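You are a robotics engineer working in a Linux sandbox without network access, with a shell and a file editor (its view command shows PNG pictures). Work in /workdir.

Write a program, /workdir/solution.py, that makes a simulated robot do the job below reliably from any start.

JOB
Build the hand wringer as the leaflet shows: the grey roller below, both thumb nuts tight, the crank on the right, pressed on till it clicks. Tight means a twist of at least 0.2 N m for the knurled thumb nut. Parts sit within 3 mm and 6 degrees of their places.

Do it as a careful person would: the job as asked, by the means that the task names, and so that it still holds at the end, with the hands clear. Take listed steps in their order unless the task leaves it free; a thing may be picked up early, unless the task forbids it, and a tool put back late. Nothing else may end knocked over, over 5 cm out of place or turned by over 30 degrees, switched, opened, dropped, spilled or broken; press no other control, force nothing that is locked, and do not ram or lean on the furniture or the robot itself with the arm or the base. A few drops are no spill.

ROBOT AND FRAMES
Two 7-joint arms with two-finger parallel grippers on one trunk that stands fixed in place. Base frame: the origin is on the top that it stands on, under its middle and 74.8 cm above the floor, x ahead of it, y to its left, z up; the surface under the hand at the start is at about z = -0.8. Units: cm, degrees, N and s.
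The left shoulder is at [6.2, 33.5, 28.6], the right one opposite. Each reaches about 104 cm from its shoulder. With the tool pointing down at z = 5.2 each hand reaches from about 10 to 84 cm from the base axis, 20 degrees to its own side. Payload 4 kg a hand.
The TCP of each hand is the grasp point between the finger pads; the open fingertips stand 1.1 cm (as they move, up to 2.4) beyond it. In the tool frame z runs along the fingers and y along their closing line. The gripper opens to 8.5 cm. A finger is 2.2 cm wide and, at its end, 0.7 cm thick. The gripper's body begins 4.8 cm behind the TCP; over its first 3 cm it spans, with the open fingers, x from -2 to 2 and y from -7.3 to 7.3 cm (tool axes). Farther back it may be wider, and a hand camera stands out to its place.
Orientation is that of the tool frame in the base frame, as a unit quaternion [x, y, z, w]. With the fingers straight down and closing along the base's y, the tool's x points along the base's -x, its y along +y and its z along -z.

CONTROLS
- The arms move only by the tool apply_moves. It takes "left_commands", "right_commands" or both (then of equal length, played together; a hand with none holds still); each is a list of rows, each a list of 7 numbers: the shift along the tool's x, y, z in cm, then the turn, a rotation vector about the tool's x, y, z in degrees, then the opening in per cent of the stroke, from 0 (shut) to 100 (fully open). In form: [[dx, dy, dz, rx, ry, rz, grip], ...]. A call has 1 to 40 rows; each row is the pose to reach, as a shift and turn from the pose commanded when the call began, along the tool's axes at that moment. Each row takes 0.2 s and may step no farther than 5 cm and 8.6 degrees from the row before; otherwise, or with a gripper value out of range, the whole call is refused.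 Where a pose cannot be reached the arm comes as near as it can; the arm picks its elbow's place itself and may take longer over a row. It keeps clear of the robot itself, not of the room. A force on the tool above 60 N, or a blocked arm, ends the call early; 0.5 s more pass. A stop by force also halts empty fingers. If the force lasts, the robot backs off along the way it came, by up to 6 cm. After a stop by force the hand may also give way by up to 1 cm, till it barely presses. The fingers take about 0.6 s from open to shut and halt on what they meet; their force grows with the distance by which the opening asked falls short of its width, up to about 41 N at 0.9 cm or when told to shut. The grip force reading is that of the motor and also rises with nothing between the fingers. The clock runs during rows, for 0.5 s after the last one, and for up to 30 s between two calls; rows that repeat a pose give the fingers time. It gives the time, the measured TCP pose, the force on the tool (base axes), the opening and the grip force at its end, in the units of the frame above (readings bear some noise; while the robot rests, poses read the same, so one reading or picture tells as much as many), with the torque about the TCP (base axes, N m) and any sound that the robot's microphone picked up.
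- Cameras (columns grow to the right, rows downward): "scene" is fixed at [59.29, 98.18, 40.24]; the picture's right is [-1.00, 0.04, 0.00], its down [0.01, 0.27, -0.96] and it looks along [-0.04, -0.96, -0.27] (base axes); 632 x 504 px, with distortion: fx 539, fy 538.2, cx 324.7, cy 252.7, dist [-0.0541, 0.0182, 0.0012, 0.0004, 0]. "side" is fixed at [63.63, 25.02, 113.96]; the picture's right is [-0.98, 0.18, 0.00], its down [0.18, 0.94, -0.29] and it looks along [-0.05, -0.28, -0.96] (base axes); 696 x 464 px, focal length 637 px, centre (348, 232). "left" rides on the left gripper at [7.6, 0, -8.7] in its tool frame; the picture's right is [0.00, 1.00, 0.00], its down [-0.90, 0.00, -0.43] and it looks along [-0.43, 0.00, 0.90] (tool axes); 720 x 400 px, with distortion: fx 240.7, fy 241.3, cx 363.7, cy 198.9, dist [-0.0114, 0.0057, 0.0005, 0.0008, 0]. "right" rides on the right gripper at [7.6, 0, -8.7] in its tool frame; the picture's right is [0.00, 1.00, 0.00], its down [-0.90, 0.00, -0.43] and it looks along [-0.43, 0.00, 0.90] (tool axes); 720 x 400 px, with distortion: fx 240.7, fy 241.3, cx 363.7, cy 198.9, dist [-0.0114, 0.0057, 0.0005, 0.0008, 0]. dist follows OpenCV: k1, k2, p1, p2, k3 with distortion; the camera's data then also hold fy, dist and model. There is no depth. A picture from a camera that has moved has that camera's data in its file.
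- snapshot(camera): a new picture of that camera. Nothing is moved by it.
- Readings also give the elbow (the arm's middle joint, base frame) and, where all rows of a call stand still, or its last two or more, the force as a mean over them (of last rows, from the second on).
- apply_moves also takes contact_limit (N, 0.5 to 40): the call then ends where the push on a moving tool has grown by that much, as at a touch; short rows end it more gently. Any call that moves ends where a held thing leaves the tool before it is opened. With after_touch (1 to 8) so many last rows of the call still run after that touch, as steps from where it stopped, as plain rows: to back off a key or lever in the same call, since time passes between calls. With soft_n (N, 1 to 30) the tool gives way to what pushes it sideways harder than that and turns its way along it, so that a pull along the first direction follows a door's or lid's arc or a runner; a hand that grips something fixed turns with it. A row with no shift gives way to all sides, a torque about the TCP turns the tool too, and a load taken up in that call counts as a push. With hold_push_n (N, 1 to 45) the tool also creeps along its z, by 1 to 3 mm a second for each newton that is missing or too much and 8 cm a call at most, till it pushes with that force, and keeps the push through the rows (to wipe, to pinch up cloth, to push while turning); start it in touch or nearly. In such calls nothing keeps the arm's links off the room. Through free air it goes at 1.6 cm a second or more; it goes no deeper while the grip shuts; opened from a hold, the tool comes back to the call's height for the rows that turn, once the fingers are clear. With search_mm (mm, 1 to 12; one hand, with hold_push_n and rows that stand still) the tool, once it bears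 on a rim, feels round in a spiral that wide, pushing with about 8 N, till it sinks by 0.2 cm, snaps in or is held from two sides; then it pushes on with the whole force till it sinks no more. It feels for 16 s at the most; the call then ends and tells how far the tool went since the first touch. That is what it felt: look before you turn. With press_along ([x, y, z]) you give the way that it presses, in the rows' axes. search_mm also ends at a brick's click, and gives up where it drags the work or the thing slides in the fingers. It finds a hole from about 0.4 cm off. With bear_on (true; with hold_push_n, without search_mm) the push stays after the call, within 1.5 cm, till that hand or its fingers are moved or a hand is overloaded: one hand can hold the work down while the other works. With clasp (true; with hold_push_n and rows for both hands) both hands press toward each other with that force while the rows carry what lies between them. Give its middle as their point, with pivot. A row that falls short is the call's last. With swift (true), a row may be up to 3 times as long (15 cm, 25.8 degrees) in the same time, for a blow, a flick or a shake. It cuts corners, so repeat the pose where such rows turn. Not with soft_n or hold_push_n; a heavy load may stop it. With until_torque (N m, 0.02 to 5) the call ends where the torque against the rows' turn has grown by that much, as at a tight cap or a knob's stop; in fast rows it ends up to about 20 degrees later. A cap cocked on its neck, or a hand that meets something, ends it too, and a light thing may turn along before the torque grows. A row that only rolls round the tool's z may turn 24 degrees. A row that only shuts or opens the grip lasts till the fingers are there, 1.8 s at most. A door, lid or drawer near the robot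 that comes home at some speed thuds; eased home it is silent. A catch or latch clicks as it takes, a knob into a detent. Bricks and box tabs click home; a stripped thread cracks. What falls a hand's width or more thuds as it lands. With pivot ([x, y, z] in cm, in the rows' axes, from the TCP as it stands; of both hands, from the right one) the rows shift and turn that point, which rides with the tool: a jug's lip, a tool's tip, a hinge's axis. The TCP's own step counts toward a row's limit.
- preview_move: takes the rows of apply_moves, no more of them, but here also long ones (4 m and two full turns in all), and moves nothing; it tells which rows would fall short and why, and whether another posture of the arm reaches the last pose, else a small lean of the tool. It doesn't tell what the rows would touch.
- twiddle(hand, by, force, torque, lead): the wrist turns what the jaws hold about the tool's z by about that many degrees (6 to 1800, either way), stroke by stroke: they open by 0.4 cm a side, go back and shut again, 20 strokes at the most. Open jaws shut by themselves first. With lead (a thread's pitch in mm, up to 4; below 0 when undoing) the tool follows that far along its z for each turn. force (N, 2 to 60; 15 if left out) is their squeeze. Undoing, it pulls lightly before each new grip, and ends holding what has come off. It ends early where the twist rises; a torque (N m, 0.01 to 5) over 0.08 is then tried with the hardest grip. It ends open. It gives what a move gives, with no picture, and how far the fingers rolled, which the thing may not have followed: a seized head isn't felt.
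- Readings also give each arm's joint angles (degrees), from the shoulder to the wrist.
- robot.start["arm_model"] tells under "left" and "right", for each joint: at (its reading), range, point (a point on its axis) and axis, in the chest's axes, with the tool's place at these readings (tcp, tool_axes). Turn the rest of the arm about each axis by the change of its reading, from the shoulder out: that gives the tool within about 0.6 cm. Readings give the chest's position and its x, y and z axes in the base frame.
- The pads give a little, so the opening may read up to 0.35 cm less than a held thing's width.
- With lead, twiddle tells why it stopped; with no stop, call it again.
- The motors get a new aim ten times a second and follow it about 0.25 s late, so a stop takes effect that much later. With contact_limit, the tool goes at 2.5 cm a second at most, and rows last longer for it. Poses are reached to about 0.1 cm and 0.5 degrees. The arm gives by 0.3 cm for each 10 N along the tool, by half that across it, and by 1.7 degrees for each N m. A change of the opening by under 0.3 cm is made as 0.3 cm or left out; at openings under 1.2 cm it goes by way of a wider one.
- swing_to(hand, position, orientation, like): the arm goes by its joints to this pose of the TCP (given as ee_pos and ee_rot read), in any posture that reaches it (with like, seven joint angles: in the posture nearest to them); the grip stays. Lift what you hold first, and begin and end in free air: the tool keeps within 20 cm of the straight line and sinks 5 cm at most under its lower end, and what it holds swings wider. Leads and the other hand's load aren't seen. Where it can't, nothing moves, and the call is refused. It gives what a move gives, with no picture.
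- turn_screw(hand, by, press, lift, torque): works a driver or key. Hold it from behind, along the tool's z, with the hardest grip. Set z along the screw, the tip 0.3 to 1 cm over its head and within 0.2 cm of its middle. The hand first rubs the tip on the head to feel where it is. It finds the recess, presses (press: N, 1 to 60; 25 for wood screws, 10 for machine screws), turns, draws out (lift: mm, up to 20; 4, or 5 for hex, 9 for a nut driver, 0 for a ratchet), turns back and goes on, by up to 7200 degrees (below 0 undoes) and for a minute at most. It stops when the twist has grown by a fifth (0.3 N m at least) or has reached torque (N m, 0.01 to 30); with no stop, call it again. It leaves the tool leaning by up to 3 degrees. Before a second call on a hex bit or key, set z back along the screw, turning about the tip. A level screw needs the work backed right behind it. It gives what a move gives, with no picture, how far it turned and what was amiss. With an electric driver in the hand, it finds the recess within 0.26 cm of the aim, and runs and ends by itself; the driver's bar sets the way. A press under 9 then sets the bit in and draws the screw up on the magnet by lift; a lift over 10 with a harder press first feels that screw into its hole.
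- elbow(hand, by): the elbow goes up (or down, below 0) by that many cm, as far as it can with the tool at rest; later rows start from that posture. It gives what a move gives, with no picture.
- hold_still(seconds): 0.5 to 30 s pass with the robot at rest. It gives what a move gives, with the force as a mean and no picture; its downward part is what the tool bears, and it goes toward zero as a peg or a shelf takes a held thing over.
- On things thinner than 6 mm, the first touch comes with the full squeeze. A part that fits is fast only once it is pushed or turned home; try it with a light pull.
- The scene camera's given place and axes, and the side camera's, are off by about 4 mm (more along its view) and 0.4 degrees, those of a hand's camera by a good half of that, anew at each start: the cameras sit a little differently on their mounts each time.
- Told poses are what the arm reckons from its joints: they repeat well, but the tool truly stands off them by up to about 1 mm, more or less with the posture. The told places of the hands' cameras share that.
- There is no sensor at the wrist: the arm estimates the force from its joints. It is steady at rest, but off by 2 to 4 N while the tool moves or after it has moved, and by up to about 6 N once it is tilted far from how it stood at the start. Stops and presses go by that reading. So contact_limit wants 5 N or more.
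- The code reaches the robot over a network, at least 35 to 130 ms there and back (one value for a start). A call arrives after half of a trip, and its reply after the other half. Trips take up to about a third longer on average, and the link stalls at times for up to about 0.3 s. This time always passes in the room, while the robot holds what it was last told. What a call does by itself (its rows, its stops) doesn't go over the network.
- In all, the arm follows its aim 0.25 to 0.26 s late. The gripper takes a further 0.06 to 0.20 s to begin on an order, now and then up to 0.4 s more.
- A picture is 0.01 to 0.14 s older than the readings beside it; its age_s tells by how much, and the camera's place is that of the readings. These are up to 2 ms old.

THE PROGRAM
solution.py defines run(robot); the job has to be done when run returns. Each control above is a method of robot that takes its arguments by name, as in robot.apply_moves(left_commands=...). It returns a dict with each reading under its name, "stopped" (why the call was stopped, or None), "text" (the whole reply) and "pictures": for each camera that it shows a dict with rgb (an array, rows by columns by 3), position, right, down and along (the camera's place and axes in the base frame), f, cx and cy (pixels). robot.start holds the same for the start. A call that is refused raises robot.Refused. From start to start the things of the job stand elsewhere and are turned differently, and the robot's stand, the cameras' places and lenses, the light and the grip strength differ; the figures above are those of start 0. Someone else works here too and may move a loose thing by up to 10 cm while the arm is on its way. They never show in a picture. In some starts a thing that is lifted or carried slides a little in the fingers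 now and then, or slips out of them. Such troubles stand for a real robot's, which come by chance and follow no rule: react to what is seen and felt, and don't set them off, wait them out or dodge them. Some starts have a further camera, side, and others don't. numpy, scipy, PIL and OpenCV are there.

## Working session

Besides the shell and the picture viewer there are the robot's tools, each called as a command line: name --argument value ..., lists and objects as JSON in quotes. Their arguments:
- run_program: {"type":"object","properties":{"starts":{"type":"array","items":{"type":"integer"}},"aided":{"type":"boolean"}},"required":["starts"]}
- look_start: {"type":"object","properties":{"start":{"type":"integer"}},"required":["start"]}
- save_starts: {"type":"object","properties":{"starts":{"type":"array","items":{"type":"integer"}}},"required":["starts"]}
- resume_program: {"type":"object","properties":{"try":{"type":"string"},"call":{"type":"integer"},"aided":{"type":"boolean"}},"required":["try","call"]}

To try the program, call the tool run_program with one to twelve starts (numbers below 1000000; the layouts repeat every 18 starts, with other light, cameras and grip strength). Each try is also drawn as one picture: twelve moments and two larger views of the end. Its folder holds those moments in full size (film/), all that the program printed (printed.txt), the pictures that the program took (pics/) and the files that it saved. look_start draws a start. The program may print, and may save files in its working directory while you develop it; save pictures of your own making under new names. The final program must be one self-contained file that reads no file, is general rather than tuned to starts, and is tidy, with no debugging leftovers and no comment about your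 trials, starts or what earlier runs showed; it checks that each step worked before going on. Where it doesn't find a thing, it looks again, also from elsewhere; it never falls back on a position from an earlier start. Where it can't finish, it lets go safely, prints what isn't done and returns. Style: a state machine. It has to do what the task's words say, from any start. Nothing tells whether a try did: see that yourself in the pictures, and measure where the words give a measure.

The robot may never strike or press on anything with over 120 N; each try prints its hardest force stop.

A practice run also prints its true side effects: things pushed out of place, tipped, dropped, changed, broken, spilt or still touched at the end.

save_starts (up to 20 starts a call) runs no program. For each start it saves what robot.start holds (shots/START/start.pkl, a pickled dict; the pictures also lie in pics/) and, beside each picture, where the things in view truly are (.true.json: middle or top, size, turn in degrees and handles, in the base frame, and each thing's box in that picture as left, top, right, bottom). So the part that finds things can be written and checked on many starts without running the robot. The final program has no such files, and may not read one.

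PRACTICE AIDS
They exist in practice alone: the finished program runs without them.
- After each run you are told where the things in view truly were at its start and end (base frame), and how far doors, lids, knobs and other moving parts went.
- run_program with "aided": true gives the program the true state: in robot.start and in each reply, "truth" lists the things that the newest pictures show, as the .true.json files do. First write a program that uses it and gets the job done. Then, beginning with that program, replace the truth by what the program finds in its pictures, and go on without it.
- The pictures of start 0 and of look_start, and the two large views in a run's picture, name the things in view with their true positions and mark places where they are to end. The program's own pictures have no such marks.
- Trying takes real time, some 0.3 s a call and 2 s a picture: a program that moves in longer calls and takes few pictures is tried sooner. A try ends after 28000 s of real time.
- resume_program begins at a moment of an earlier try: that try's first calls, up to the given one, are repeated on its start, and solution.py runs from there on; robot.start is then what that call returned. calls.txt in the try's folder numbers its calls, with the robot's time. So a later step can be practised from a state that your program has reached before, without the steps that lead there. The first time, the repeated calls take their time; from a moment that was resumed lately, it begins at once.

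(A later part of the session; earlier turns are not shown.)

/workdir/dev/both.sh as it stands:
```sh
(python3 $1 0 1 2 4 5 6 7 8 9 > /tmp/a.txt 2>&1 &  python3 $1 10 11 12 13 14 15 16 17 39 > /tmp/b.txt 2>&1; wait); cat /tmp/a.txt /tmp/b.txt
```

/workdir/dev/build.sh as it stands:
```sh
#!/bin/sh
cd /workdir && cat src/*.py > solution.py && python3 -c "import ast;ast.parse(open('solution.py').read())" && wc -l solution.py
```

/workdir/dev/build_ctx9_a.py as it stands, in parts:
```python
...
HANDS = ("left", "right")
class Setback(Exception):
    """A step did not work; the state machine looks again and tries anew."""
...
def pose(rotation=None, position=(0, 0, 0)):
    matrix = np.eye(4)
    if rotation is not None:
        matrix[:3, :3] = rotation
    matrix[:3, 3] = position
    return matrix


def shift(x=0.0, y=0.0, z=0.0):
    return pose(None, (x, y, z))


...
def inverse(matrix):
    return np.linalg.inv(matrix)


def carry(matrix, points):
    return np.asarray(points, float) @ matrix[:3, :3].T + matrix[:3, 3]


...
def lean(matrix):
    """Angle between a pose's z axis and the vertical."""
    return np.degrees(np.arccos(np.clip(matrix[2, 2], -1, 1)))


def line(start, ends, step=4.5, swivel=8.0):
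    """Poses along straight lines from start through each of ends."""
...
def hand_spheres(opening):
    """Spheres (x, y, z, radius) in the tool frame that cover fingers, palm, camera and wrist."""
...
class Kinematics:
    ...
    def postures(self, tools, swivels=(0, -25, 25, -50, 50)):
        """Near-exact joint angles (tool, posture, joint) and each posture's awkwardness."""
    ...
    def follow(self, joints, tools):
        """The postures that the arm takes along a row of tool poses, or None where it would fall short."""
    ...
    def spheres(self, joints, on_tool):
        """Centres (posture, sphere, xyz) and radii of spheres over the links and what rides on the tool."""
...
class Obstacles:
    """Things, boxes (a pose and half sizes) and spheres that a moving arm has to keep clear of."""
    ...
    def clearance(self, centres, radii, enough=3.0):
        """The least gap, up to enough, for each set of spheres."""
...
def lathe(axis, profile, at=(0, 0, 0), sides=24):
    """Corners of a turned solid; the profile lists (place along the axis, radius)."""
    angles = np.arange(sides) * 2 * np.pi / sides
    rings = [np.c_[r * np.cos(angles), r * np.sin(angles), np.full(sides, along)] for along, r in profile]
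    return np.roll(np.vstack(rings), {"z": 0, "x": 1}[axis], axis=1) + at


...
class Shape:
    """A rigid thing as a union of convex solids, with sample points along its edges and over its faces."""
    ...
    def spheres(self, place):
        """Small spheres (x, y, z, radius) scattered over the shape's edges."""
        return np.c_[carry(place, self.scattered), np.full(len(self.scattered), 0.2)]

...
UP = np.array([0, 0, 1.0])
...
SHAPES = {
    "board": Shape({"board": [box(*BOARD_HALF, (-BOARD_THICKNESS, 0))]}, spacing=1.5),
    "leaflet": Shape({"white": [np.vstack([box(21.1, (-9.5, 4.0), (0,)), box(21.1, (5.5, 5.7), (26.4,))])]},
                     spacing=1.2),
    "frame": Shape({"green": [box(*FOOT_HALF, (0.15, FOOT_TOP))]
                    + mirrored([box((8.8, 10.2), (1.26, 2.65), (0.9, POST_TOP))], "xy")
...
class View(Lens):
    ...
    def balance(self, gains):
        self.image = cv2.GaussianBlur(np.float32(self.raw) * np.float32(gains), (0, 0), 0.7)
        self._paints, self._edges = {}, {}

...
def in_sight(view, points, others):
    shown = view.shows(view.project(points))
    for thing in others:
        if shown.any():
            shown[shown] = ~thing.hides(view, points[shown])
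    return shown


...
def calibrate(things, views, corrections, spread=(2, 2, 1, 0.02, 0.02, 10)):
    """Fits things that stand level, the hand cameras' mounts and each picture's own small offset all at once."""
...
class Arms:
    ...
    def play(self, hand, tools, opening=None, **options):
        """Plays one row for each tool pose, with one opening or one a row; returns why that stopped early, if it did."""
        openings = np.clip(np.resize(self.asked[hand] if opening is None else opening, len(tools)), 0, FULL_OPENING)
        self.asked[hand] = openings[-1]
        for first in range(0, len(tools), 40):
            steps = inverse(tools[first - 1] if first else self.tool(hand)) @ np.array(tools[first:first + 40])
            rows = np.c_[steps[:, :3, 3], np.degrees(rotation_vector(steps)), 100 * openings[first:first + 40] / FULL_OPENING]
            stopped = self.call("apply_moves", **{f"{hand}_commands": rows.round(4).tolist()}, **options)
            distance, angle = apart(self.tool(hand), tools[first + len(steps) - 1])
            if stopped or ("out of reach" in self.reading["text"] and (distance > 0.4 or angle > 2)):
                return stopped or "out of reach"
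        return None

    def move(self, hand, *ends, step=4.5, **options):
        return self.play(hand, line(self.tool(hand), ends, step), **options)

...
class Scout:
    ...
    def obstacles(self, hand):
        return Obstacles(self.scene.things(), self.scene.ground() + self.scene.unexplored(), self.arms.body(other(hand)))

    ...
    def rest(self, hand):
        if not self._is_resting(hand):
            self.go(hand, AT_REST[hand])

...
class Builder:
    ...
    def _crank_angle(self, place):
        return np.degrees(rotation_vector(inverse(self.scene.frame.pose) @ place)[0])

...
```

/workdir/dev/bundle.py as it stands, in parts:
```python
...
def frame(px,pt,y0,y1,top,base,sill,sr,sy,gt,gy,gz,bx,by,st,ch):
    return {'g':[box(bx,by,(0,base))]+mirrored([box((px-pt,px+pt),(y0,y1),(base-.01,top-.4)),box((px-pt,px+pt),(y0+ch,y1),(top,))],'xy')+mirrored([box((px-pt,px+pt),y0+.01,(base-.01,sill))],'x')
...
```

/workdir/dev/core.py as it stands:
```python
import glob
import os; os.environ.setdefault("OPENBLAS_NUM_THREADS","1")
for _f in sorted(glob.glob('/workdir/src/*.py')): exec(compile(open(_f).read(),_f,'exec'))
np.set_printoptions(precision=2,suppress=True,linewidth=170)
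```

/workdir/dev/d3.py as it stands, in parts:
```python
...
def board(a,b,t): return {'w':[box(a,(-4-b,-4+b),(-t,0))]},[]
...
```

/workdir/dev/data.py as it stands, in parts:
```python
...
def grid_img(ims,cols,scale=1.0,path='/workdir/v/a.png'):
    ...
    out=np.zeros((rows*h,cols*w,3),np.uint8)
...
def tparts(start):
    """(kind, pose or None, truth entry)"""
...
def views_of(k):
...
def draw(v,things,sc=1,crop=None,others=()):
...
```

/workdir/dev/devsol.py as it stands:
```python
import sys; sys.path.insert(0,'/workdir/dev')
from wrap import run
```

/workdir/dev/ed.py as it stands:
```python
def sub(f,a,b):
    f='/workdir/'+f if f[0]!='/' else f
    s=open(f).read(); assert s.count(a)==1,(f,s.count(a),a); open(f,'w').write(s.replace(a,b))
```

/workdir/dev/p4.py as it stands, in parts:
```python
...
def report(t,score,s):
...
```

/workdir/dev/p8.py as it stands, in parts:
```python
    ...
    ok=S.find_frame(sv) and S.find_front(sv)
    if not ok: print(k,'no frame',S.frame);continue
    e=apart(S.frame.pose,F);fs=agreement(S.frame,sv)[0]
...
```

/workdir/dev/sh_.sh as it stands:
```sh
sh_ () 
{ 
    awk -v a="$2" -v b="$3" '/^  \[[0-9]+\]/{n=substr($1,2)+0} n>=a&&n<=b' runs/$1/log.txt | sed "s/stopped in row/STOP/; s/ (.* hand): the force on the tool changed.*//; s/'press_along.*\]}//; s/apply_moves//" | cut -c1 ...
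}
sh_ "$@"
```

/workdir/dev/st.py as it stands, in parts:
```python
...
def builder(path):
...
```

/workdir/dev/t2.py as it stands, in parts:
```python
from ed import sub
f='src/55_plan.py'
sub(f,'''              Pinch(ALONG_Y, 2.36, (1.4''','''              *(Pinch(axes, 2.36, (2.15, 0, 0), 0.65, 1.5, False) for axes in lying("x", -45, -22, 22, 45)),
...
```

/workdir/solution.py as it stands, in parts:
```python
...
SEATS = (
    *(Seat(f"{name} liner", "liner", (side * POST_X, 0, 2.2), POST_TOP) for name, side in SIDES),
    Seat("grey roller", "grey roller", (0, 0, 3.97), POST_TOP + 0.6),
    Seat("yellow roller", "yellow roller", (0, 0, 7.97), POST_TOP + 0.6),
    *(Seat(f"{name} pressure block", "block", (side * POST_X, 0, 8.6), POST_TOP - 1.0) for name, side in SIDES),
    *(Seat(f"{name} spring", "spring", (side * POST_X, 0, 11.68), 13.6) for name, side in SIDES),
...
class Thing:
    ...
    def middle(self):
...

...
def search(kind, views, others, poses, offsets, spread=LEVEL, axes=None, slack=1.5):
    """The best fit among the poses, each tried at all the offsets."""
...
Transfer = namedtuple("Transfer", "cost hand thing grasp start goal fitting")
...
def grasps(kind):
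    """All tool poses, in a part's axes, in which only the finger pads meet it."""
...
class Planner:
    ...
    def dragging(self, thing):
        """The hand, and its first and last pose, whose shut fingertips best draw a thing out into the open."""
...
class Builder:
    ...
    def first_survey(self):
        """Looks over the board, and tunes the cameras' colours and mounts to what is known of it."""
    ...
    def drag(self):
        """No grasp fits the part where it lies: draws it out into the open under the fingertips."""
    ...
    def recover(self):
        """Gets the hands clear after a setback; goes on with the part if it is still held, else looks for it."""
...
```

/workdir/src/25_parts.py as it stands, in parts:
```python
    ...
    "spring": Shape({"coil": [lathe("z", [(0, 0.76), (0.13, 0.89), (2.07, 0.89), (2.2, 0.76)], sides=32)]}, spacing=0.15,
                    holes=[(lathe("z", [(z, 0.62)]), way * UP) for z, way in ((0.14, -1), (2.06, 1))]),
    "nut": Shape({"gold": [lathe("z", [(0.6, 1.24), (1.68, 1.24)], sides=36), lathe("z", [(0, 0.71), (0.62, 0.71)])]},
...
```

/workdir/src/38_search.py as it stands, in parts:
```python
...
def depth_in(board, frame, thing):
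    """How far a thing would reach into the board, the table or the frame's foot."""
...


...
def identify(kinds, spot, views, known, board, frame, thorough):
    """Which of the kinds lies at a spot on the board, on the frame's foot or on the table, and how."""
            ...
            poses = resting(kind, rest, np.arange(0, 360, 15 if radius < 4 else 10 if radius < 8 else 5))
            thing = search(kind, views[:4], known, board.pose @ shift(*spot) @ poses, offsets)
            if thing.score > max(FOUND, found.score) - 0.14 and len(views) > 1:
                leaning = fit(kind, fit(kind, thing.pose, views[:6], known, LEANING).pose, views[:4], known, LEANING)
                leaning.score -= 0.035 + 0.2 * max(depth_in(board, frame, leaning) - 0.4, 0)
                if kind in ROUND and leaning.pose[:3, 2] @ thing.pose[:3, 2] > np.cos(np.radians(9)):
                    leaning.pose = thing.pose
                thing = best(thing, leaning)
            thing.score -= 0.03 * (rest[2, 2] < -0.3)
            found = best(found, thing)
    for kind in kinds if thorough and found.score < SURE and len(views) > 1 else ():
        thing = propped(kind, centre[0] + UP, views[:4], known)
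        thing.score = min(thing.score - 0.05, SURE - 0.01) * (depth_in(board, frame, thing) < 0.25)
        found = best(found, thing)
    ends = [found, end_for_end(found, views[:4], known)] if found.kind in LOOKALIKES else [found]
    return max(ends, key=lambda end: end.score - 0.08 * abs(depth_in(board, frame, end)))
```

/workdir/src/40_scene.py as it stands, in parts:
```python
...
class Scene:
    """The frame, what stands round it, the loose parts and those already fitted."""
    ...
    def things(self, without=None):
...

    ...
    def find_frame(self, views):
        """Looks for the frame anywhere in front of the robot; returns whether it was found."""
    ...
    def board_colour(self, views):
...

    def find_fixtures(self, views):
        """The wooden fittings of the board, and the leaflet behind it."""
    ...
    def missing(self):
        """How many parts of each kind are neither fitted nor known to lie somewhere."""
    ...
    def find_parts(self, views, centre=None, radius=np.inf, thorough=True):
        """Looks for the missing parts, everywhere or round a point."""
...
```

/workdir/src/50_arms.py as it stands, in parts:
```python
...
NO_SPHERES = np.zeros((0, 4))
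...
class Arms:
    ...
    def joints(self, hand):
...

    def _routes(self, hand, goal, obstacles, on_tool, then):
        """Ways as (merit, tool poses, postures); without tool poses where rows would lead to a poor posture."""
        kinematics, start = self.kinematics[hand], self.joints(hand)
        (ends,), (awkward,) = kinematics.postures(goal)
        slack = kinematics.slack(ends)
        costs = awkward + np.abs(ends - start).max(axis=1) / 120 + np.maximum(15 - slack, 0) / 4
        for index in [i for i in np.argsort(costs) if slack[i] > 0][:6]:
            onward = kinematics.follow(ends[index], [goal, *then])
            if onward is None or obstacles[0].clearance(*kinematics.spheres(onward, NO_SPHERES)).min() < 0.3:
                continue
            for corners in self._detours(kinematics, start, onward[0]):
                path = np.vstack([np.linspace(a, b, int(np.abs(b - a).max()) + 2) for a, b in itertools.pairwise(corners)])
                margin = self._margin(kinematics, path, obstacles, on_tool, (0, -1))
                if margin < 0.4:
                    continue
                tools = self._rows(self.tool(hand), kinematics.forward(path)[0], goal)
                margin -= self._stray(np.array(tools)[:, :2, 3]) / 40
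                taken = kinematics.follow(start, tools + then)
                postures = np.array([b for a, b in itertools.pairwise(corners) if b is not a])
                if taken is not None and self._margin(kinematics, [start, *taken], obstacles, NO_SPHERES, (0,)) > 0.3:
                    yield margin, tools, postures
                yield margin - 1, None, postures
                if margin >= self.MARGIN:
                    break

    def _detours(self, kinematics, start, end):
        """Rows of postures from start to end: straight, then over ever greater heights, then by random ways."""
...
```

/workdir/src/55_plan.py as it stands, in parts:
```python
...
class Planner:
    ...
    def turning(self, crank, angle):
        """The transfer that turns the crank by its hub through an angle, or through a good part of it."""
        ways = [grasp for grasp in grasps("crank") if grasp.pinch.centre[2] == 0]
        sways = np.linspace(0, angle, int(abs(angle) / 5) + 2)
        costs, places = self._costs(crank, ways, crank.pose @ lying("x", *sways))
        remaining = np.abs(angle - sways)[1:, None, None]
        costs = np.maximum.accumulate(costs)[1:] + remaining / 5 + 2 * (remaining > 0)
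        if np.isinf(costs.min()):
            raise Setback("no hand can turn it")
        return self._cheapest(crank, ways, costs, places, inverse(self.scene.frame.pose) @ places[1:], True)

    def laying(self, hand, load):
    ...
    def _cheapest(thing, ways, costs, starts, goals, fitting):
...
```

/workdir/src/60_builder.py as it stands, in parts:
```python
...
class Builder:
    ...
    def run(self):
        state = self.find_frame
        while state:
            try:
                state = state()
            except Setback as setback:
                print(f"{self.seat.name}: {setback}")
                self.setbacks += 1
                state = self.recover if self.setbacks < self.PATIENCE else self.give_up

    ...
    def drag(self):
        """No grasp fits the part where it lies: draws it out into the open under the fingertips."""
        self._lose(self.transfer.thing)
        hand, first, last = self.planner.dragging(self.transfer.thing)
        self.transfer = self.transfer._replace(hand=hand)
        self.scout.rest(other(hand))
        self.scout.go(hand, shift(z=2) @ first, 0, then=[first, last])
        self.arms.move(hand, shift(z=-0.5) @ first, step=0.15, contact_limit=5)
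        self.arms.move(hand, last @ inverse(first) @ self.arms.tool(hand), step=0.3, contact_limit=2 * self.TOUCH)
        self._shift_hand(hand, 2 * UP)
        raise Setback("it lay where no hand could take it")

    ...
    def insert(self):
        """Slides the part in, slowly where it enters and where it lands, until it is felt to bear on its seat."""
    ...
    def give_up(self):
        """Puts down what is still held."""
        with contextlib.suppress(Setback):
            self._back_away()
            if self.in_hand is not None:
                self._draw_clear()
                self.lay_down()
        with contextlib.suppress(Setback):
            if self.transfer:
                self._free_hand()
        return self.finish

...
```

```bash
cd /workdir/dev; sed -n '/^def report/,/^if\|^for/p' p4.py | head -12; cat > p9.py <<'E'
from data import *
from p4 import report
import time,sys,core
for k in map(int,sys.argv[1:]):
    s,A,sv,vs=views_of(k);S=Scene([A.kinematics[h].shoulder for h in HANDS]);sv=[v for v in sv if v.camera!='side']
    if not S.find_frame(sv): print(k,'no frame');continue
    for c in ('left','right','scene'):
        g=128/S.board_colour([v for v in sv+vs if v.camera==c])
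        for v in sv+vs:
            if v.camera==c: v.balance(g)
    calibrate([S.frame,S.board],[v for v in vs+sv if v.camera in HANDS],A.corrections);S.find_fixtures(sv+vs);out=''
    for zh in(.14,.02):
        core.SHAPES['spring']=Shape({"coil": [lathe("z", [(0, .76), (0.13, .89), (2.07, .89), (2.2, .76)], sides=32)]}, spacing=0.15,holes=[(lathe("z", [(z, .62)]), way * UP) for z, way in ((zh, -1), (2.2-zh, 1))])
        S.loose=[t for t in S.loose if t.kind!='spring'];S.find_parts(vs,thorough=False)
        out+=' || '+'|'.join(report(t,t.score,s)+f' L{lean(t.pose):.0f}' for t in S.loose if t.kind=='spring')
    print(k,out,dict(S.missing()) or '',[report(t,t.score,s) for t in S.loose if t.kind!='spring' and '!' in report(t,t.score,s)],flush=True)
E
time sh both.sh p9.py
```

```text
def report(t,score,s):
    c=[(np.linalg.norm(t.middle-q['centre']),q) for k,p,q in tparts(s) if k==t.kind];d,q=min(c,key=lambda a:a[0])
    yaw=np.degrees(np.arctan2(t.pose[1,0],t.pose[0,0]));dy=(yaw-q['yaw']+90)%180-90
    bad=d>.25 or (t.kind in('liner','block','bar','nut') and abs(lean(t.pose)-q['tilt'])>4) or (t.kind in('liner','block','bar') and q['tilt']<10 and abs(dy)>4)
    return f"{t.kind[:6]} {score:.2f}"+(f" !!d{d:.2f} yaw{dy:.0f} tilt{lean(t.pose):.0f}/{q['tilt']}" if bad else '')
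if __name__=='__main__':
0  || spring 0.72 L0|spring 0.70 !!d0.26 yaw-26 tilt0/0 L0 || spring 0.74 L0|spring 0.69 L0  ['crank 0.81 !!d0.25 yaw90 tilt86/88']
1  || spring 0.68 L0|spring 0.65 L0 || spring 0.69 L0|spring 0.64 L0  []
2  || spring 0.70 L0|spring 0.66 L0 || spring 0.69 L0|spring 0.66 L0  []
4  || spring 0.65 L0|spring 0.62 L0 || spring 0.66 L0|spring 0.66 L0  []
5  || spring 0.64 L0|spring 0.62 L0 || spring 0.69 L0|spring 0.66 L0  []
6  || spring 0.70 L0|spring 0.57 L0 || spring 0.70 L0|spring 0.60 L0  []
7  || spring 0.70 L0|spring 0.66 L0 || spring 0.69 L0|spring 0.66 L0  []
8  || spring 0.72 L0|spring 0.71 L0 || spring 0.77 L0|spring 0.72 L0  []
9  || spring 0.75 L0|spring 0.68 L0 || spring 0.74 L0|spring 0.68 L0  []
10  || spring 0.67 L0|spring 0.65 !!d0.27 yaw37 tilt0/0 L0 || spring 0.66 L0|spring 0.64 !!d0.27 yaw37 tilt0/0 L0  []
11  || spring 0.73 L0|spring 0.71 L0 || spring 0.74 L0|spring 0.70 L0  []
12  || spring 0.76 L0|spring 0.74 L0 || spring 0.77 L0|spring 0.76 L0  []
13  || spring 0.70 L0|spring 0.67 L0 || spring 0.75 L0|spring 0.72 L0  []
14  || spring 0.65 L90|spring 0.60 L0 || spring 0.68 !!d0.43 yaw-13 tilt45/90 L45|spring 0.63 L0  []
15  || spring 0.65 L0|spring 0.63 L0 || spring 0.66 L0|spring 0.63 L0  ['liner 0.54 !!d0.99 yaw-0 tilt0/0']
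16  || spring 0.69 L0|spring 0.66 L10 || spring 0.73 L0|spring 0.66 L0  []
17  || spring 0.65 L0|spring 0.56 L0 || spring 0.65 L0|spring 0.55 L0  []
39  || spring 0.75 L0|spring 0.68 L0 || spring 0.79 L0|spring 0.68 L0  []
real	4m37.183s
user	8m55.967s
sys	0m0.567s
```

```bash
cd /workdir/dev; python3 - <<'E'
from ed import sub
sub('src/25_parts.py','((0.14, -1), (2.06, 1))','((0.02, -1), (2.18, 1))')
E
cat > t.py <<'E'
from data import *
import core
k=14
s,A,sv,vs=views_of(k);S=Scene([A.kinematics[h].shoulder for h in HANDS]);sv=[v for v in sv if v.camera!='side'];S.find_frame(sv)
for c in ('left','right','scene'):
    g=128/S.board_colour([v for v in sv+vs if v.camera==c])
    for v in sv+vs:
        if v.camera==c: v.balance(g)
calibrate([S.frame,S.board],[v for v in vs+sv if v.camera in HANDS],A.corrections);S.find_fixtures(sv+vs)
q=[q for k,p,q in tparts(s) if k=='spring' and q['tilt']>45][0];print(q['centre'],q['yaw'],q['tilt'])
depth=[0]
def spy(name):
    f=getattr(core,name)
    def g(*a,**k):
        depth[0]+=1;t=f(*a,**k);depth[0]-=1
        if not depth[0]: print(name,round(t.score,2),(t.middle-q['centre']).round(2),t.pose[:3,2].round(2),round(depth_in(S.board,S.frame,t),2))
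        return t
    setattr(core,name,g)
spy('fit');spy('search')
t=identify(['spring'],carry(inverse(S.board.pose),q['centre'])[:2],vs,S.things(),S.board,S.frame,False)
V=sorted((v for v in vs if in_sight(v,np.array([q['centre']]),S.things())[0]),key=lambda v:np.linalg.norm(v.pose[:3,3]-q['centre']))[:4]
grid_img([draw(v,[],8,(t.middle,22),[]) for v in V],4)
E
python3 t.py
```

```text
[41.9, 46.7, 0.8] -97.0 90
search 0.56 [0.   0.25 0.63] [ 0. -0.  1.] -0.45
search 0.65 [-0.05  0.03 -0.03] [-0.99  0.1   0.  ] 0.0
search 0.62 [-0.14  0.16  0.4 ] [0.7  0.12 0.71] 0.0
```

View /workdir/v/a.png

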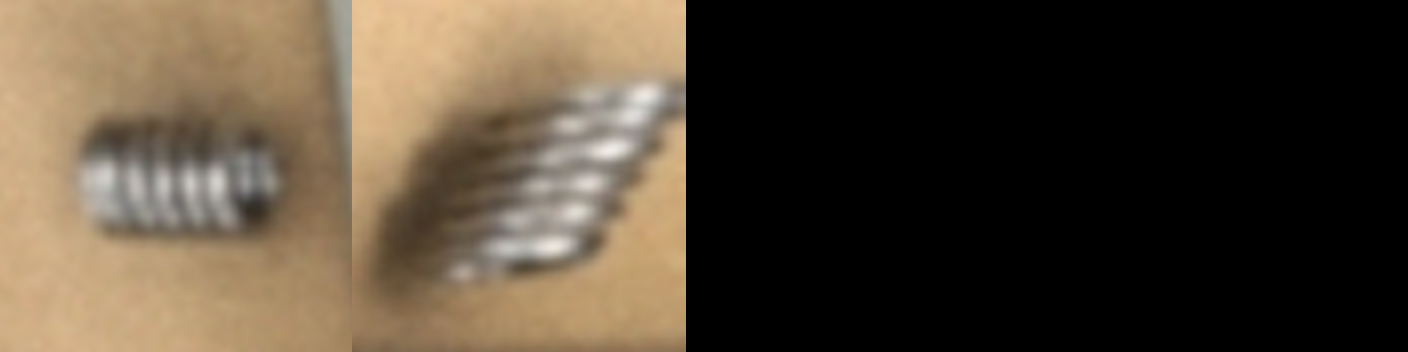

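```bash
cd /workdir/dev; python3 - <<'E'
from ed import sub
sub('src/38_search.py','''            thing.score -= 0.03 * (rest[2, 2] < -0.3)
''','''            thing.score -= 0.03 * (rest[2, 2] < -0.3) + 0.05 * stage * (kind == "spring")
''')
sub('src/50_arms.py','''    def _routes(self, hand, goal, obstacles, on_tool, then):
        """Ways as (merit, tool poses, postures); without tool poses where rows would lead to a poor posture."""
        kinematics, start = self.kinematics[hand], self.joints(hand)
        (ends,), (awkward,) = kinematics.postures(goal)
        slack = kinematics.slack(ends)
        costs = awkward + np.abs(ends - start).max(axis=1) / 120 + np.maximum(15 - slack, 0) / 4
        for index in [i for i in np.argsort(costs) if slack[i] > 0][:6]:
            onward = kinematics.follow(ends[index], [goal, *then])
            if onward is None or obstacles[0].clearance(*kinematics.spheres(onward, NO_SPHERES)).min() < 0.3:
                continue
            for corners in self._detours(kinematics, start, onward[0]):
''','''    def arrivals(self, hand, tools, obstacles, most=6):
        """Postures at the first tool pose, the handiest first, from which the arm stays clear through the others."""
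        kinematics = self.kinematics[hand]
        (ends,), (awkward,) = kinematics.postures(tools[0])
        slack = kinematics.slack(ends)
        costs = awkward + np.abs(ends - self.joints(hand)).max(axis=1) / 120 + np.maximum(15 - slack, 0) / 4
        for index in [i for i in np.argsort(costs) if slack[i] > 0][:most]:
            onward = kinematics.follow(ends[index], tools)
            if onward is not None and obstacles.clearance(*kinematics.spheres(onward, NO_SPHERES)).min() > 0.3:
                yield onward[0]

    def _routes(self, hand, goal, obstacles, on_tool, then):
        """Ways as (merit, tool poses, postures); without tool poses where rows would lead to a poor posture."""
        kinematics, start = self.kinematics[hand], self.joints(hand)
        for arrival in self.arrivals(hand, [goal, *then], obstacles[0]):
            for corners in self._detours(kinematics, start, arrival):
''')
sub('src/55_plan.py','''        if np.isinf(costs.min()):
            raise Setback("no hand can turn it")
        return self._cheapest(crank, ways, costs, places, inverse(self.scene.frame.pose) @ places[1:], True)
''','''        frame, around = self.scene.frame.pose, Obstacles(self.scene.things())
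        while np.isfinite(costs.min()):
            transfer = self._cheapest(crank, ways, costs, places, inverse(frame) @ places[1:], True)
            first, last = transfer.start @ transfer.grasp.tool, frame @ transfer.goal @ transfer.grasp.tool
            off = first @ shift(z=-self.STAND_OFF)
            if list(self.arms.arrivals(transfer.hand, [off, *line(off, [first, last], 2.0)], around, most=2)):
                return transfer
            costs.flat[costs.argmin()] = np.inf
        raise Setback("no hand can turn it")
''')
E
cat > t.py <<'E'
from st import *
import time
for d in sorted(glob.glob('/workdir/runs/04[689]_*')+glob.glob('/workdir/runs/051_*')):
    for f in sorted(glob.glob(d+'/st*_choose.pkl'))[-4:]:
        B=builder(f[len('/workdir/runs/'):]);cr=[t for t in B.scene.loose if t.kind=='crank']
        if not(B.clicked and cr): continue
        cr=cr[0];t0=time.time();a=B._crank_angle(cr.pose)
        T=B.planner.turning(cr,-a);B.transfer=T;h=T.hand;t1=time.time()-t0
        tool=T.start@T.grasp.tool;on=B.scene.frame.pose@T.goal@T.grasp.tool;goal=tool@shift(z=-6)
        R=list(itertools.islice(B.arms._routes(h,goal,(B.scout.obstacles(h),Obstacles()),hand_spheres(4.3),line(goal,[tool,on],2.0)),12))
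        print(f[14:-11],h,f'cost {T.cost:.1f} {a:.0f}->{B._crank_angle(B.scene.frame.pose@T.goal):.0f} lean {180-lean(tool):.0f}>{180-lean(on):.0f} {t1:.1f}s',max([(round(r[0],1),r[1] is not None) for r in R],default=None))
E
python3 t.py
```

```text
046_start200/st351 left cost 15.1 73->20 lean 16>52 0.5s (np.float64(1.5), True)
046_start200/st363 left cost 4.4 22->0 lean 15>26 0.2s (np.float64(1.5), True)
046_start208/st408 left cost 6.1 60->0 lean 41>27 0.3s (np.float64(1.5), True)
046_start210/st359 right cost 15.2 86->24 lean 22>48 0.4s None
046_start210/st374 left cost 4.0 21->0 lean 15>26 0.2s (np.float64(1.5), True)
046_start212/st379 left cost 15.7 89->25 lean 36>53 0.4s (np.float64(1.5), True)
046_start212/st391 left cost 3.4 23->0 lean 28>15 0.2s (np.float64(1.5), True)
046_start215/st354 left cost 15.5 90->35 lean 24>38 0.4s (np.float64(1.5), True)
046_start215/st366 left cost 4.1 33->0 lean 19>27 0.2s (np.float64(1.5), True)
048_start216/st367 left cost 9.1 78->0 lean 57>27 0.4s (np.float64(1.5), True)
048_start217/st408 right cost 15.9 89->40 lean 24>34 0.4s None
048_start217/st421 right cost 5.8 43->0 lean 25>26 0.3s (np.float64(1.5), True)
048_start219/st365 left cost 10.4 81->0 lean 55>60 0.4s (np.float64(1.5), True)
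048_start220/st373 left cost 13.8 87->24 lean 45>26 0.6s (np.float64(1.5), True)
048_start220/st389 left cost 3.3 22->0 lean 27>16 0.2s (np.float64(1.5), True)
048_start221/st396 right cost 14.0 84->15 lean 42>33 0.6s (np.float64(1.5), True)
048_start223/st371 left cost 9.6 90->0 lean 47>47 0.5s (np.float64(1.5), True)
048_start224/st351 left cost 15.4 89->35 lean 24>38 0.4s (np.float64(1.5), True)
048_start224/st363 left cost 4.1 34->0 lean 19>27 0.2s (np.float64(1.5), True)
048_start225/st360 right cost 15.3 89->30 lean 24>43 0.5s None
048_start225/st373 left cost 4.2 26->0 lean 16>26 0.2s None
049_start222/st403 left cost 2.3 10->0 lean 18>15 0.1s (np.float64(1.5), True)
049_start222/st415 left cost 2.1 9->0 lean 18>15 0.1s (np.float64(1.5), True)
049_start222/st427 left cost 2.3 10->0 lean 18>16 0.1s (np.float64(1.5), True)
049_start226/st367 left cost 6.7 63->0 lean 44>27 0.4s (np.float64(1.5), True)
049_start227/st388 left cost 15.6 88->39 lean 23>34 0.4s (np.float64(1.5), True)
049_start227/st400 left cost 4.0 43->0 lean 25>26 0.3s (np.float64(1.5), True)
049_start228/st380 right cost 15.2 83->25 lean 20>47 0.4s None
049_start228/st394 left cost 4.5 26->0 lean 15>26 0.2s (np.float64(1.5), True)
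049_start230/st456 left cost 15.4 83->39 lean 19>34 0.4s (np.float64(1.5), True)
049_start230/st468 left cost 4.2 40->0 lean 23>26 0.3s (np.float64(1.5), True)
049_start231/st379 left cost 8.2 72->0 lean 52>26 0.5s (np.float64(1.5), True)
049_start232/st376 left cost 11.7 75->5 lean 55>24 0.6s (np.float64(1.4), True)
049_start233/st373 left cost 15.5 84->25 lean 32>52 0.4s (np.float64(1.5), True)
049_start233/st385 left cost 3.8 25->0 lean 29>15 0.2s (np.float64(1.5), True)
051_start234/st379 left cost 14.1 89->25 lean 46>25 0.5s (np.float64(1.4), True)
051_start234/st395 left cost 3.5 26->0 lean 30>15 0.2s (np.float64(1.5), True)
051_start240/st414 left cost 9.5 61->5 lean 41>24 0.4s (np.float64(1.5), True)
```

```bash
cd /workdir; bash dev/sh_.sh 049_start222 388 460 | grep -v "fit frame" | cut -c1-140; grep -h -A3 "release t" runs/04[689]_*/log.txt | grep -c "search crank"
```

```text
  [393] grip t=938 cpu=108 
      #394  left {'contact_limit': 8.0} F[2.3, 0.9, 3.0] M[0.14, 0.27, 0.25] o4.32 p[32.58, 7.04, 9.91] 
  [395] turn_down t=943 cpu=108 [-0.31  0.18  0.31]
  [396] release t=946 cpu=108 [-0.25  0.17  0.59]
    search crank 0.39
    search crank 0.75
  [399] inspect t=949 cpu=108 
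    search crank 0.64
    search crank 0.79
  [403] choose t=954 cpu=109 
== crank: left cost 2.3 fitting True lean 18>15 w2.36
  [403] approach t=954 cpu=109 
    search crank 0.91
  [405] grip t=959 cpu=110 
      #406  left {'contact_limit': 8.0} F[2.3, -0.2, 2.1] M[0.01, 0.32, 0.17] o4.42 p[32.74, 6.31, 10.16] 
  [407] turn_down t=965 cpu=110 [-0.12  0.24  1.14]
  [408] release t=967 cpu=110 [-0.13  0.25  1.14]
    search crank 0.52
    search crank 0.86
  [411] inspect t=969 cpu=110 
    search crank 0.75
    search crank 0.77
  [415] choose t=974 cpu=111 
== crank: left cost 2.1 fitting True lean 18>15 w2.36
  [415] approach t=974 cpu=111 
    search crank 0.84
  [417] grip t=978 cpu=111 
      #418  left {'contact_limit': 8.0} F[1.2, 0.8, 3.5] M[0.03, 0.17, 0.22] o4.42 p[32.83, 6.33, 10.16] 
  [419] turn_down t=983 cpu=111 [-0.    0.09  0.96]
  [420] release t=985 cpu=111 [0.   0.06 0.83]
    search crank 0.74
    search crank 0.86
  [423] inspect t=988 cpu=111 
    search crank 0.76
    search crank 0.78
  [427] choose t=993 cpu=112 
== crank: left cost 2.3 fitting True lean 18>16 w2.36
  [427] approach t=993 cpu=112 
    search crank 0.83
  [429] grip t=998 cpu=112 
      #430  left {'contact_limit': 8.0} F[4.0, 0.3, 4.0] M[0.17, 0.6, 0.1] o4.35 p[32.75, 6.33, 10.2] 
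  [431] turn_down t=1003 cpu=112 [-0.07  0.06  0.98]
  [432] release t=1005 cpu=112 [-0.07  0.1   1.02]
    search crank 0.81
    search crank 0.84
  [435] choose t=1007 cpu=113 
  [435] next_step t=1007 cpu=113 
  [435] finish t=1007 cpu=113 
The wringer is built.
114
```

```bash
cd /workdir/dev; cat cfg.sh; cat > x_drag.py <<'E'
from core import *
import traceback
def go(B,P):
    B.find_frame();B.first_survey()
    for kind in('liner','nut','spring','block','crank','bar'):
        c=[t for t in B.scene.loose if t.kind==kind]
        if not c: continue
        t=max(c,key=lambda t:lean(t.pose));B.seat=[s for s in SEATS if s.kind==kind][0]
        B.transfer=Transfer(np.inf,'left',t,grasps(kind)[0],t.pose,t.pose,False);B.scout.shunned=Obstacles()
        h,a,b=B.planner.dragging(t);print('drag',kind,'lean',round(lean(t.pose)),h,t.middle.round(1),'by',(b-a)[:3,3].round(1))
        try:
            try: B.drag()
            except Setback as s: print('setback',s)
            B.recover()();n=min((q for q in B.scene.loose if q.kind==kind),key=lambda q:np.linalg.norm(q.middle-t.middle))
            print('moved',(n.middle-t.middle).round(1),'lean',round(lean(n.pose)))
        except Exception: print(traceback.format_exc())
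E
sh cfg.sh '"exp":"x_drag"'; cp devsol.py ../solution.py
```

```text
#!/bin/sh
# cfg.sh '"key":val,...'
echo "{\"save\":[\"choose\",\"recover\",\"inspect\",\"replan\",\"turn_down\",\"drag\"]${1:+,$1}}" > /workdir/dev/cfg.json; cat /workdir/dev/cfg.json
{"save":["choose","recover","inspect","replan","turn_down","drag"],"exp":"x_drag"}
```

run_program --starts '[14]' --aided true

```text
start 14: the program ran to its end; ended at 229 s after 80 calls; force stops 0; side effects: none; picture: runs/059_start14/film.png
truly, at the start (base frame, cm): bearing liner middle [53.9, -17.1, 4.9], turned 85.0 degrees; pressure block middle [66.0, 4.9, 3.3], turned -115.0 degrees; wringer spring middle [41.9, 46.7, 0.8], turned -97.0 degrees; bearing liner middle [56.6, -28.9, 1.6], turned -166.0 degrees; pressure block middle [49.8, 48.9, 3.3], turned -103.0 degrees; wringer spring middle [45.6, 42.1, 1.9], turned -101.0 degrees; grey roller middle [64.6, -9.5, 2.8], turned -5.0 degrees; yellow roller middle [68.9, 36.3, 2.8], turned -5.0 degrees; top bar middle [45.4, -18.7, 2.0], turned -93.0 degrees; knurled thumb nut middle [74.5, 10.7, 0.9], turned 92.0 degrees; knurled thumb nut middle [67.8, 14.0, 1.6], turned -95.0 degrees; wringer crank middle [58.4, 48.3, 1.9], turned 3.0 degrees; hand wringer leaflet middle [26.7, 12.6, 13.2], turned 85.0 degrees; wringer frame middle [53.4, 15.1, 8.6], turned 85.0 degrees; canning lid middle [28.0, -52.3, 21.0], turned 165.0 degrees; new plum jam jar middle [28.0, -52.3, 15.5], turned 165.0 degrees
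truly, at the end (base frame, cm): bearing liner middle [53.9, -17.1, 4.9], turned 85.0 degrees; pressure block middle [66.0, 4.9, 3.3], turned -115.0 degrees; wringer spring middle [41.9, 46.1, 0.8], turned -97.0 degrees; bearing liner middle [56.7, -28.9, 1.6], turned -166.0 degrees; pressure block middle [49.8, 48.9, 3.3], turned -103.0 degrees; wringer spring middle [45.6, 42.1, 1.9], turned -101.0 degrees; grey roller middle [64.6, -9.5, 2.8], turned -5.0 degrees; yellow roller middle [68.9, 36.3, 2.8], turned -5.0 degrees; top bar middle [45.4, -18.6, 2.0], turned -93.0 degrees; knurled thumb nut middle [74.2, 10.1, 0.9], turned 113.0 degrees; knurled thumb nut middle [67.9, 14.0, 1.6], turned -95.0 degrees; wringer crank middle [58.4, 48.3, 1.9], turned 3.0 degrees; hand wringer leaflet middle [26.7, 12.6, 13.2], turned 85.0 degrees; new plum jam jar middle [28.0, -52.3, 15.5], turned 165.0 degrees; wringer frame middle [53.4, 15.1, 8.6], turned 85.0 degrees; canning lid middle [28.0, -52.3, 21.0], turned 165.0 degrees
truly, parts that move: jar sealer head slides from 0 (shut) to 36 (open) mm: 0.2 at the start, 0.2 to 0.2 on the way, 0.2 at the end; jar sealer pump slides from 0 (shut) to 40 (open) mm: -0 at the start, -0 to -0 on the way, -0 at the end
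drag liner lean 90 right [ 56.6 -28.9   1.6] by [4.8 1.3 0. ]
setback it lay where no hand could take it
moved [ 0.1  0.1 -0. ] lean 90
drag nut lean 46 left [74.5 10.8  1. ] by [ 0. -5.  0.]
setback it lay where no hand could take it
moved [-0.4 -0.7 -0. ] lean 46
drag spring lean 90 left [41.9 46.7  0.8] by [ 0. -5.  0.]
setback it lay where no hand could take it
moved [ 0.1 -0.6 -0. ] lean 90
drag block lean 0 left [49.7 49.   3.4] by [ 1.3 -4.8  0. ]
setback it lay where no hand could take it
moved [-0.  -0.1 -0. ] lean 0
drag crank lean 86 left [58.5 48.4  1.9] by [ 1.3 -4.8  0. ]
setback it lay where no hand could take it
moved [-0.1 -0.1 -0. ] lean 86
drag bar lean 0 right [ 45.4 -18.7   2. ] by [-2.5  4.3  0. ]
setback it lay where no hand could take it
moved [-0.  0.  0.] lean 0
```

```bash
cd /workdir; grep -v "identify\|search\|fit " runs/059_start14/log.txt | sed "s/stopped in row/STOP/; s/ (.* hand): the force on the tool changed.*//; s/apply_moves//" | cut -c1-170
```

```text
drag liner lean 90 right [ 56.6 -28.9   1.6] by [4.8 1.3 0. ]
      #20  right {'contact_limit': 5} F[-0.4, 1.0, 2.1] M[-0.32, 0.09, -0.13] o0.0 p[56.78, -28.81, 5.67] STOP 17
      #21  right {'contact_limit': 16.0} F[-3.4, -0.2, -0.8] M[-0.14, -0.37, 0.04] o0.0 p[61.61, -27.56, 5.66] 
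setback it lay where no hand could take it
moved [ 0.1  0.1 -0. ] lean 90
drag nut lean 46 left [74.5 10.8  1. ] by [ 0. -5.  0.]
      #31  left {'contact_limit': 5} F[0.1, -0.8, 0.8] M[0.07, 0.03, 0.11] o0.0 p[74.31, 10.95, 4.85] STOP 17
      #32  left {'contact_limit': 16.0} F[0.8, -0.8, -1.4] M[0.05, 0.14, -0.05] o0.0 p[74.24, 5.97, 4.83] 
setback it lay where no hand could take it
moved [-0.4 -0.7 -0. ] lean 46
drag spring lean 90 left [41.9 46.7  0.8] by [ 0. -5.  0.]
      #41  left {'contact_limit': 5} F[0.5, 0.7, 0.6] M[0.04, 0.09, 0.03] o0.0 p[42.03, 46.76, 4.1] STOP 16
      #42  left {'contact_limit': 16.0} F[0.8, 0.1, -1.3] M[0.02, 0.26, -0.08] o0.0 p[41.96, 41.81, 4.09] 
setback it lay where no hand could take it
moved [ 0.1 -0.6 -0. ] lean 90
drag block lean 0 left [49.7 49.   3.4] by [ 1.3 -4.8  0. ]
      #51  left {'contact_limit': 5} F[1.3, -0.8, -0.6] M[0.18, 0.21, 0.0] o0.0 p[49.22, 48.41, 8.12] STOP 17
      #52  left {'contact_limit': 16.0} F[-1.4, 0.3, -0.5] M[-0.08, -0.16, -0.01] o0.0 p[50.57, 43.6, 8.11] 
setback it lay where no hand could take it
moved [-0.  -0.1 -0. ] lean 0
drag crank lean 86 left [58.5 48.4  1.9] by [ 1.3 -4.8  0. ]
      #61  left {'contact_limit': 5} F[-0.6, -0.4, 0.1] M[0.03, -0.03, 0.1] o0.0 p[57.77, 50.76, 5.07] STOP 17
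      #62  left {'contact_limit': 16.0} F[-0.3, 0.7, -0.2] M[-0.19, -0.06, 0.05] o0.0 p[59.07, 45.89, 5.07] 
setback it lay where no hand could take it
moved [-0.1 -0.1 -0. ] lean 86
drag bar lean 0 right [ 45.4 -18.7   2. ] by [-2.5  4.3  0. ]
      #72  right {'contact_limit': 5} F[-1.8, 2.6, 1.0] M[-0.45, -0.05, -0.09] o0.0 p[45.59, -18.69, 5.59] STOP 16
      #73  right {'contact_limit': 16.0} F[-1.7, 0.9, 0.3] M[-0.19, -0.3, -0.09] o0.0 p[43.05, -14.32, 5.54] 
setback it lay where no hand could take it
moved [-0.  0.  0.] lean 0
```

```bash
cd /workdir/dev; python3 - <<'E'
from ed import sub
sub('src/60_builder.py','''        self.arms.move(hand, last @ inverse(first) @ self.arms.tool(hand), step=0.3, contact_limit=2 * self.TOUCH)
''','''        pressing = shift(z=-0.25) @ self.arms.tool(hand)
        self.arms.move(hand, pressing, last @ inverse(first) @ pressing, step=0.2, contact_limit=2.5 * self.TOUCH)
''')
E
```

```text
(no output)
```

run_program --starts '[14]' --aided true

```text
start 14: the program ran to its end; ended at 234 s after 80 calls; force stops 0; side effects: none; picture: runs/060_start14/film.png
truly, at the start (base frame, cm): bearing liner middle [53.9, -17.1, 4.9], turned 85.0 degrees; pressure block middle [66.0, 4.9, 3.3], turned -115.0 degrees; wringer spring middle [41.9, 46.7, 0.8], turned -97.0 degrees; bearing liner middle [56.6, -28.9, 1.6], turned -166.0 degrees; pressure block middle [49.8, 48.9, 3.3], turned -103.0 degrees; wringer spring middle [45.6, 42.1, 1.9], turned -101.0 degrees; grey roller middle [64.6, -9.5, 2.8], turned -5.0 degrees; yellow roller middle [68.9, 36.3, 2.8], turned -5.0 degrees; top bar middle [45.4, -18.7, 2.0], turned -93.0 degrees; knurled thumb nut middle [74.5, 10.7, 0.9], turned 92.0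 degrees; knurled thumb nut middle [67.8, 14.0, 1.6], turned -95.0 degrees; wringer crank middle [58.4, 48.3, 1.9], turned 3.0 degrees; hand wringer leaflet middle [26.7, 12.6, 13.2], turned 85.0 degrees; wringer frame middle [53.4, 15.1, 8.6], turned 85.0 degrees; canning lid middle [28.0, -52.3, 21.0], turned 165.0 degrees; new plum jam jar middle [28.0, -52.3, 15.5], turned 165.0 degrees
truly, at the end (base frame, cm): bearing liner middle [53.9, -17.1, 4.9], turned 85.0 degrees; pressure block middle [66.1, 8.6, 1.9], turned -161.0 degrees; wringer spring middle [42.1, 46.2, 0.8], turned -97.0 degrees; bearing liner middle [61.4, -27.7, 1.6], turned -166.0 degrees; pressure block middle [49.8, 48.9, 3.3], turned -103.0 degrees; wringer spring middle [45.6, 42.1, 1.9], turned -101.0 degrees; grey roller middle [64.6, -9.5, 2.8], turned -5.0 degrees; yellow roller middle [68.9, 36.3, 2.8], turned -5.0 degrees; top bar middle [45.4, -13.8, 2.0], turned -92.0 degrees; knurled thumb nut middle [74.8, 9.4, 1.1], turned 49.0 degrees; knurled thumb nut middle [67.9, 14.0, 1.6], turned -95.0 degrees; wringer crank middle [59.7, 43.6, 1.9], turned 2.0 degrees; hand wringer leaflet middle [26.7, 12.6, 13.2], turned 85.0 degrees; new plum jam jar middle [28.0, -52.3, 15.5], turned 165.0 degrees; wringer frame middle [53.4, 15.1, 8.6], turned 85.0 degrees; canning lid middle [28.0, -52.3, 21.0], turned 165.0 degrees
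truly, parts that move: jar sealer head slides from 0 (shut) to 36 (open) mm: 0.2 at the start, 0.2 to 0.2 on the way, 0.2 at the end; jar sealer pump slides from 0 (shut) to 40 (open) mm: -0 at the start, -0 to -0 on the way, -0 at the end
drag liner lean 90 right [ 56.6 -29.    1.6] by [4.8 1.3 0. ]
setback it lay where no hand could take it
moved [4.9 1.3 0. ] lean 90
drag nut lean 46 left [74.5 10.8  1. ] by [ 0. -5.  0.]
setback it lay where no hand could take it
moved [ 0.5 -1.3  0.4] lean 134
drag spring lean 90 left [41.9 46.7  0.8] by [ 0. -5.  0.]
setback it lay where no hand could take it
moved [ 0.2 -0.6 -0. ] lean 90
drag block lean 0 left [66.   4.9  3.3] by [-1.3  4.8  0. ]
setback it lay where no hand could take it
moved [ 0.   3.9 -1.4] lean 90
drag crank lean 86 left [58.4 48.4  1.9] by [ 1.3 -4.8  0. ]
setback it lay where no hand could take it
moved [ 1.2 -4.8 -0. ] lean 86
drag bar lean 0 right [ 45.4 -18.7   2. ] by [0. 5. 0.]
setback it lay where no hand could take it
moved [ 0.  5. -0.] lean 0
```

```bash
cd /workdir/dev; sh cfg.sh; grep -n -A3 "class Setback" ../src/00_head.py; sed -n 1,32p ../src/00_head.py
```

```text
{"save":["choose","recover","inspect","replan","turn_down","drag"]}
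21:class Setback(Exception):
22-    """A step did not work; the state machine looks again and tries anew."""
23-
24-
"""Builds the hand wringer with two arms.

Lengths are in cm, angles in degrees, forces in N. A pose is a 4 x 4 matrix. The wringer frame's own
axes are: x to the right (seen from FRONT), y to the back, z up from the board.
"""
import contextlib
import copy
import functools
import itertools
from collections import Counter, namedtuple

import cv2
import numpy as np
from scipy import ndimage
from scipy.spatial import ConvexHull
from scipy.spatial.transform import Rotation

HANDS = ("left", "right")


class Setback(Exception):
    """A step did not work; the state machine looks again and tries anew."""


# ---------------------------------------------------------------- geometry

def pose(rotation=None, position=(0, 0, 0)):
    matrix = np.eye(4)
    if rotation is not None:
        matrix[:3, :3] = rotation
    matrix[:3, 3] = position
    return matrix
```

```bash
cd /workdir/dev; python3 - <<'E'
from ed import sub
sub('src/00_head.py','''tries anew."""

''','''tries anew."""


# NumPy raises the last two where a picture or a plan leaves nothing to choose from.
TROUBLES = (Setback, ValueError, IndexError)

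''')
sub('src/00_head.py','''"""Builds the hand wringer with two arms.

''','''"""Builds the hand wringer with two arms.

Shapes of the parts are fitted to the hand cameras' pictures (Scene), a planner picks hands and grasps
(Planner), and a state machine (Builder) takes the leaflet's steps in order and checks each of them.

''')
sub('src/60_builder.py','''            except Setback as setback:
                print(f"{self.seat.name}''','''            except TROUBLES as setback:
                print(f"{self.seat.name}''')
E
cd ..; sed -i 's/contextlib.suppress(Setback)/contextlib.suppress(*TROUBLES)/' src/60_builder.py; sh dev/build.sh; awk 'length>130' solution.py | wc -l; awk '{print length}' solution.py | sort -n | tail -1; python3 -m pyflakes solution.py 2>&1 | head; python3 - <<'E'
import ast,re
s=open('/workdir/solution.py').read();t=ast.parse(s)
names=set()
for n in ast.walk(t):
    if isinstance(n,(ast.FunctionDef,ast.ClassDef)): names.add(n.name)
    elif isinstance(n,ast.Name) and isinstance(n.ctx,ast.Store): names.add(n.id)
    elif isinstance(n,ast.Attribute) and isinstance(n.ctx,ast.Store): names.add(n.attr)
    elif isinstance(n,ast.alias): names.add(n.asname or n.name)
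    elif isinstance(n,ast.arg): names.add(n.arg)
print('used once:',[n for n in names if len(re.findall(r'\b'+re.escape(n)+r'\b',s))<2])
print([l for l in s.split('\n') if re.search(r'open\(|pickle|truth|debug|TODO|\btry \d|runs/',l,re.I)])
E
grep -n "#" solution.py | grep -v -- "-----" | cut -c1-170; cd dev; python3 -c "import sys;sys.path.insert(0,'..');import solution;print('ok')"; cp ../solution.py build_ctx9_b.py
```

```text
2240 solution.py
0
129
python3.13: No module named pyflakes
used once: []
[]
28:# NumPy raises the last two where a picture or a plan leaves nothing to choose from.
442:# Where each part belongs in the frame's axes, in the leaflet's order, and the height at which it starts to go in.
836:# The ways in which each kind of thing comes to rest: first the usual ones, then the rare ones.
848:# Parts that look much the same end for end: that turn, and how much better they have to fit upside down.
1049:            # Its printed grid resembles its own edges, so the colour decides where along its plane it stands.
1329:# A way to pinch a part: axes whose y is the closing line, how wide it is there, where, how far the fingertips reach
1330:# past that point, how unwelcome that pinch is, and whether the part can be fitted with it.
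1361:# How a part may be put down between two grasps; from some of these it tips on by itself.
1697:    # ---- finding things
1835:    # ---- picking up
1919:    # ---- carrying
1997:    # ---- putting in place
2078:    # ---- the thumb nuts
2148:    # ---- the crank
2196:    # ---- trouble and the end
ok
```

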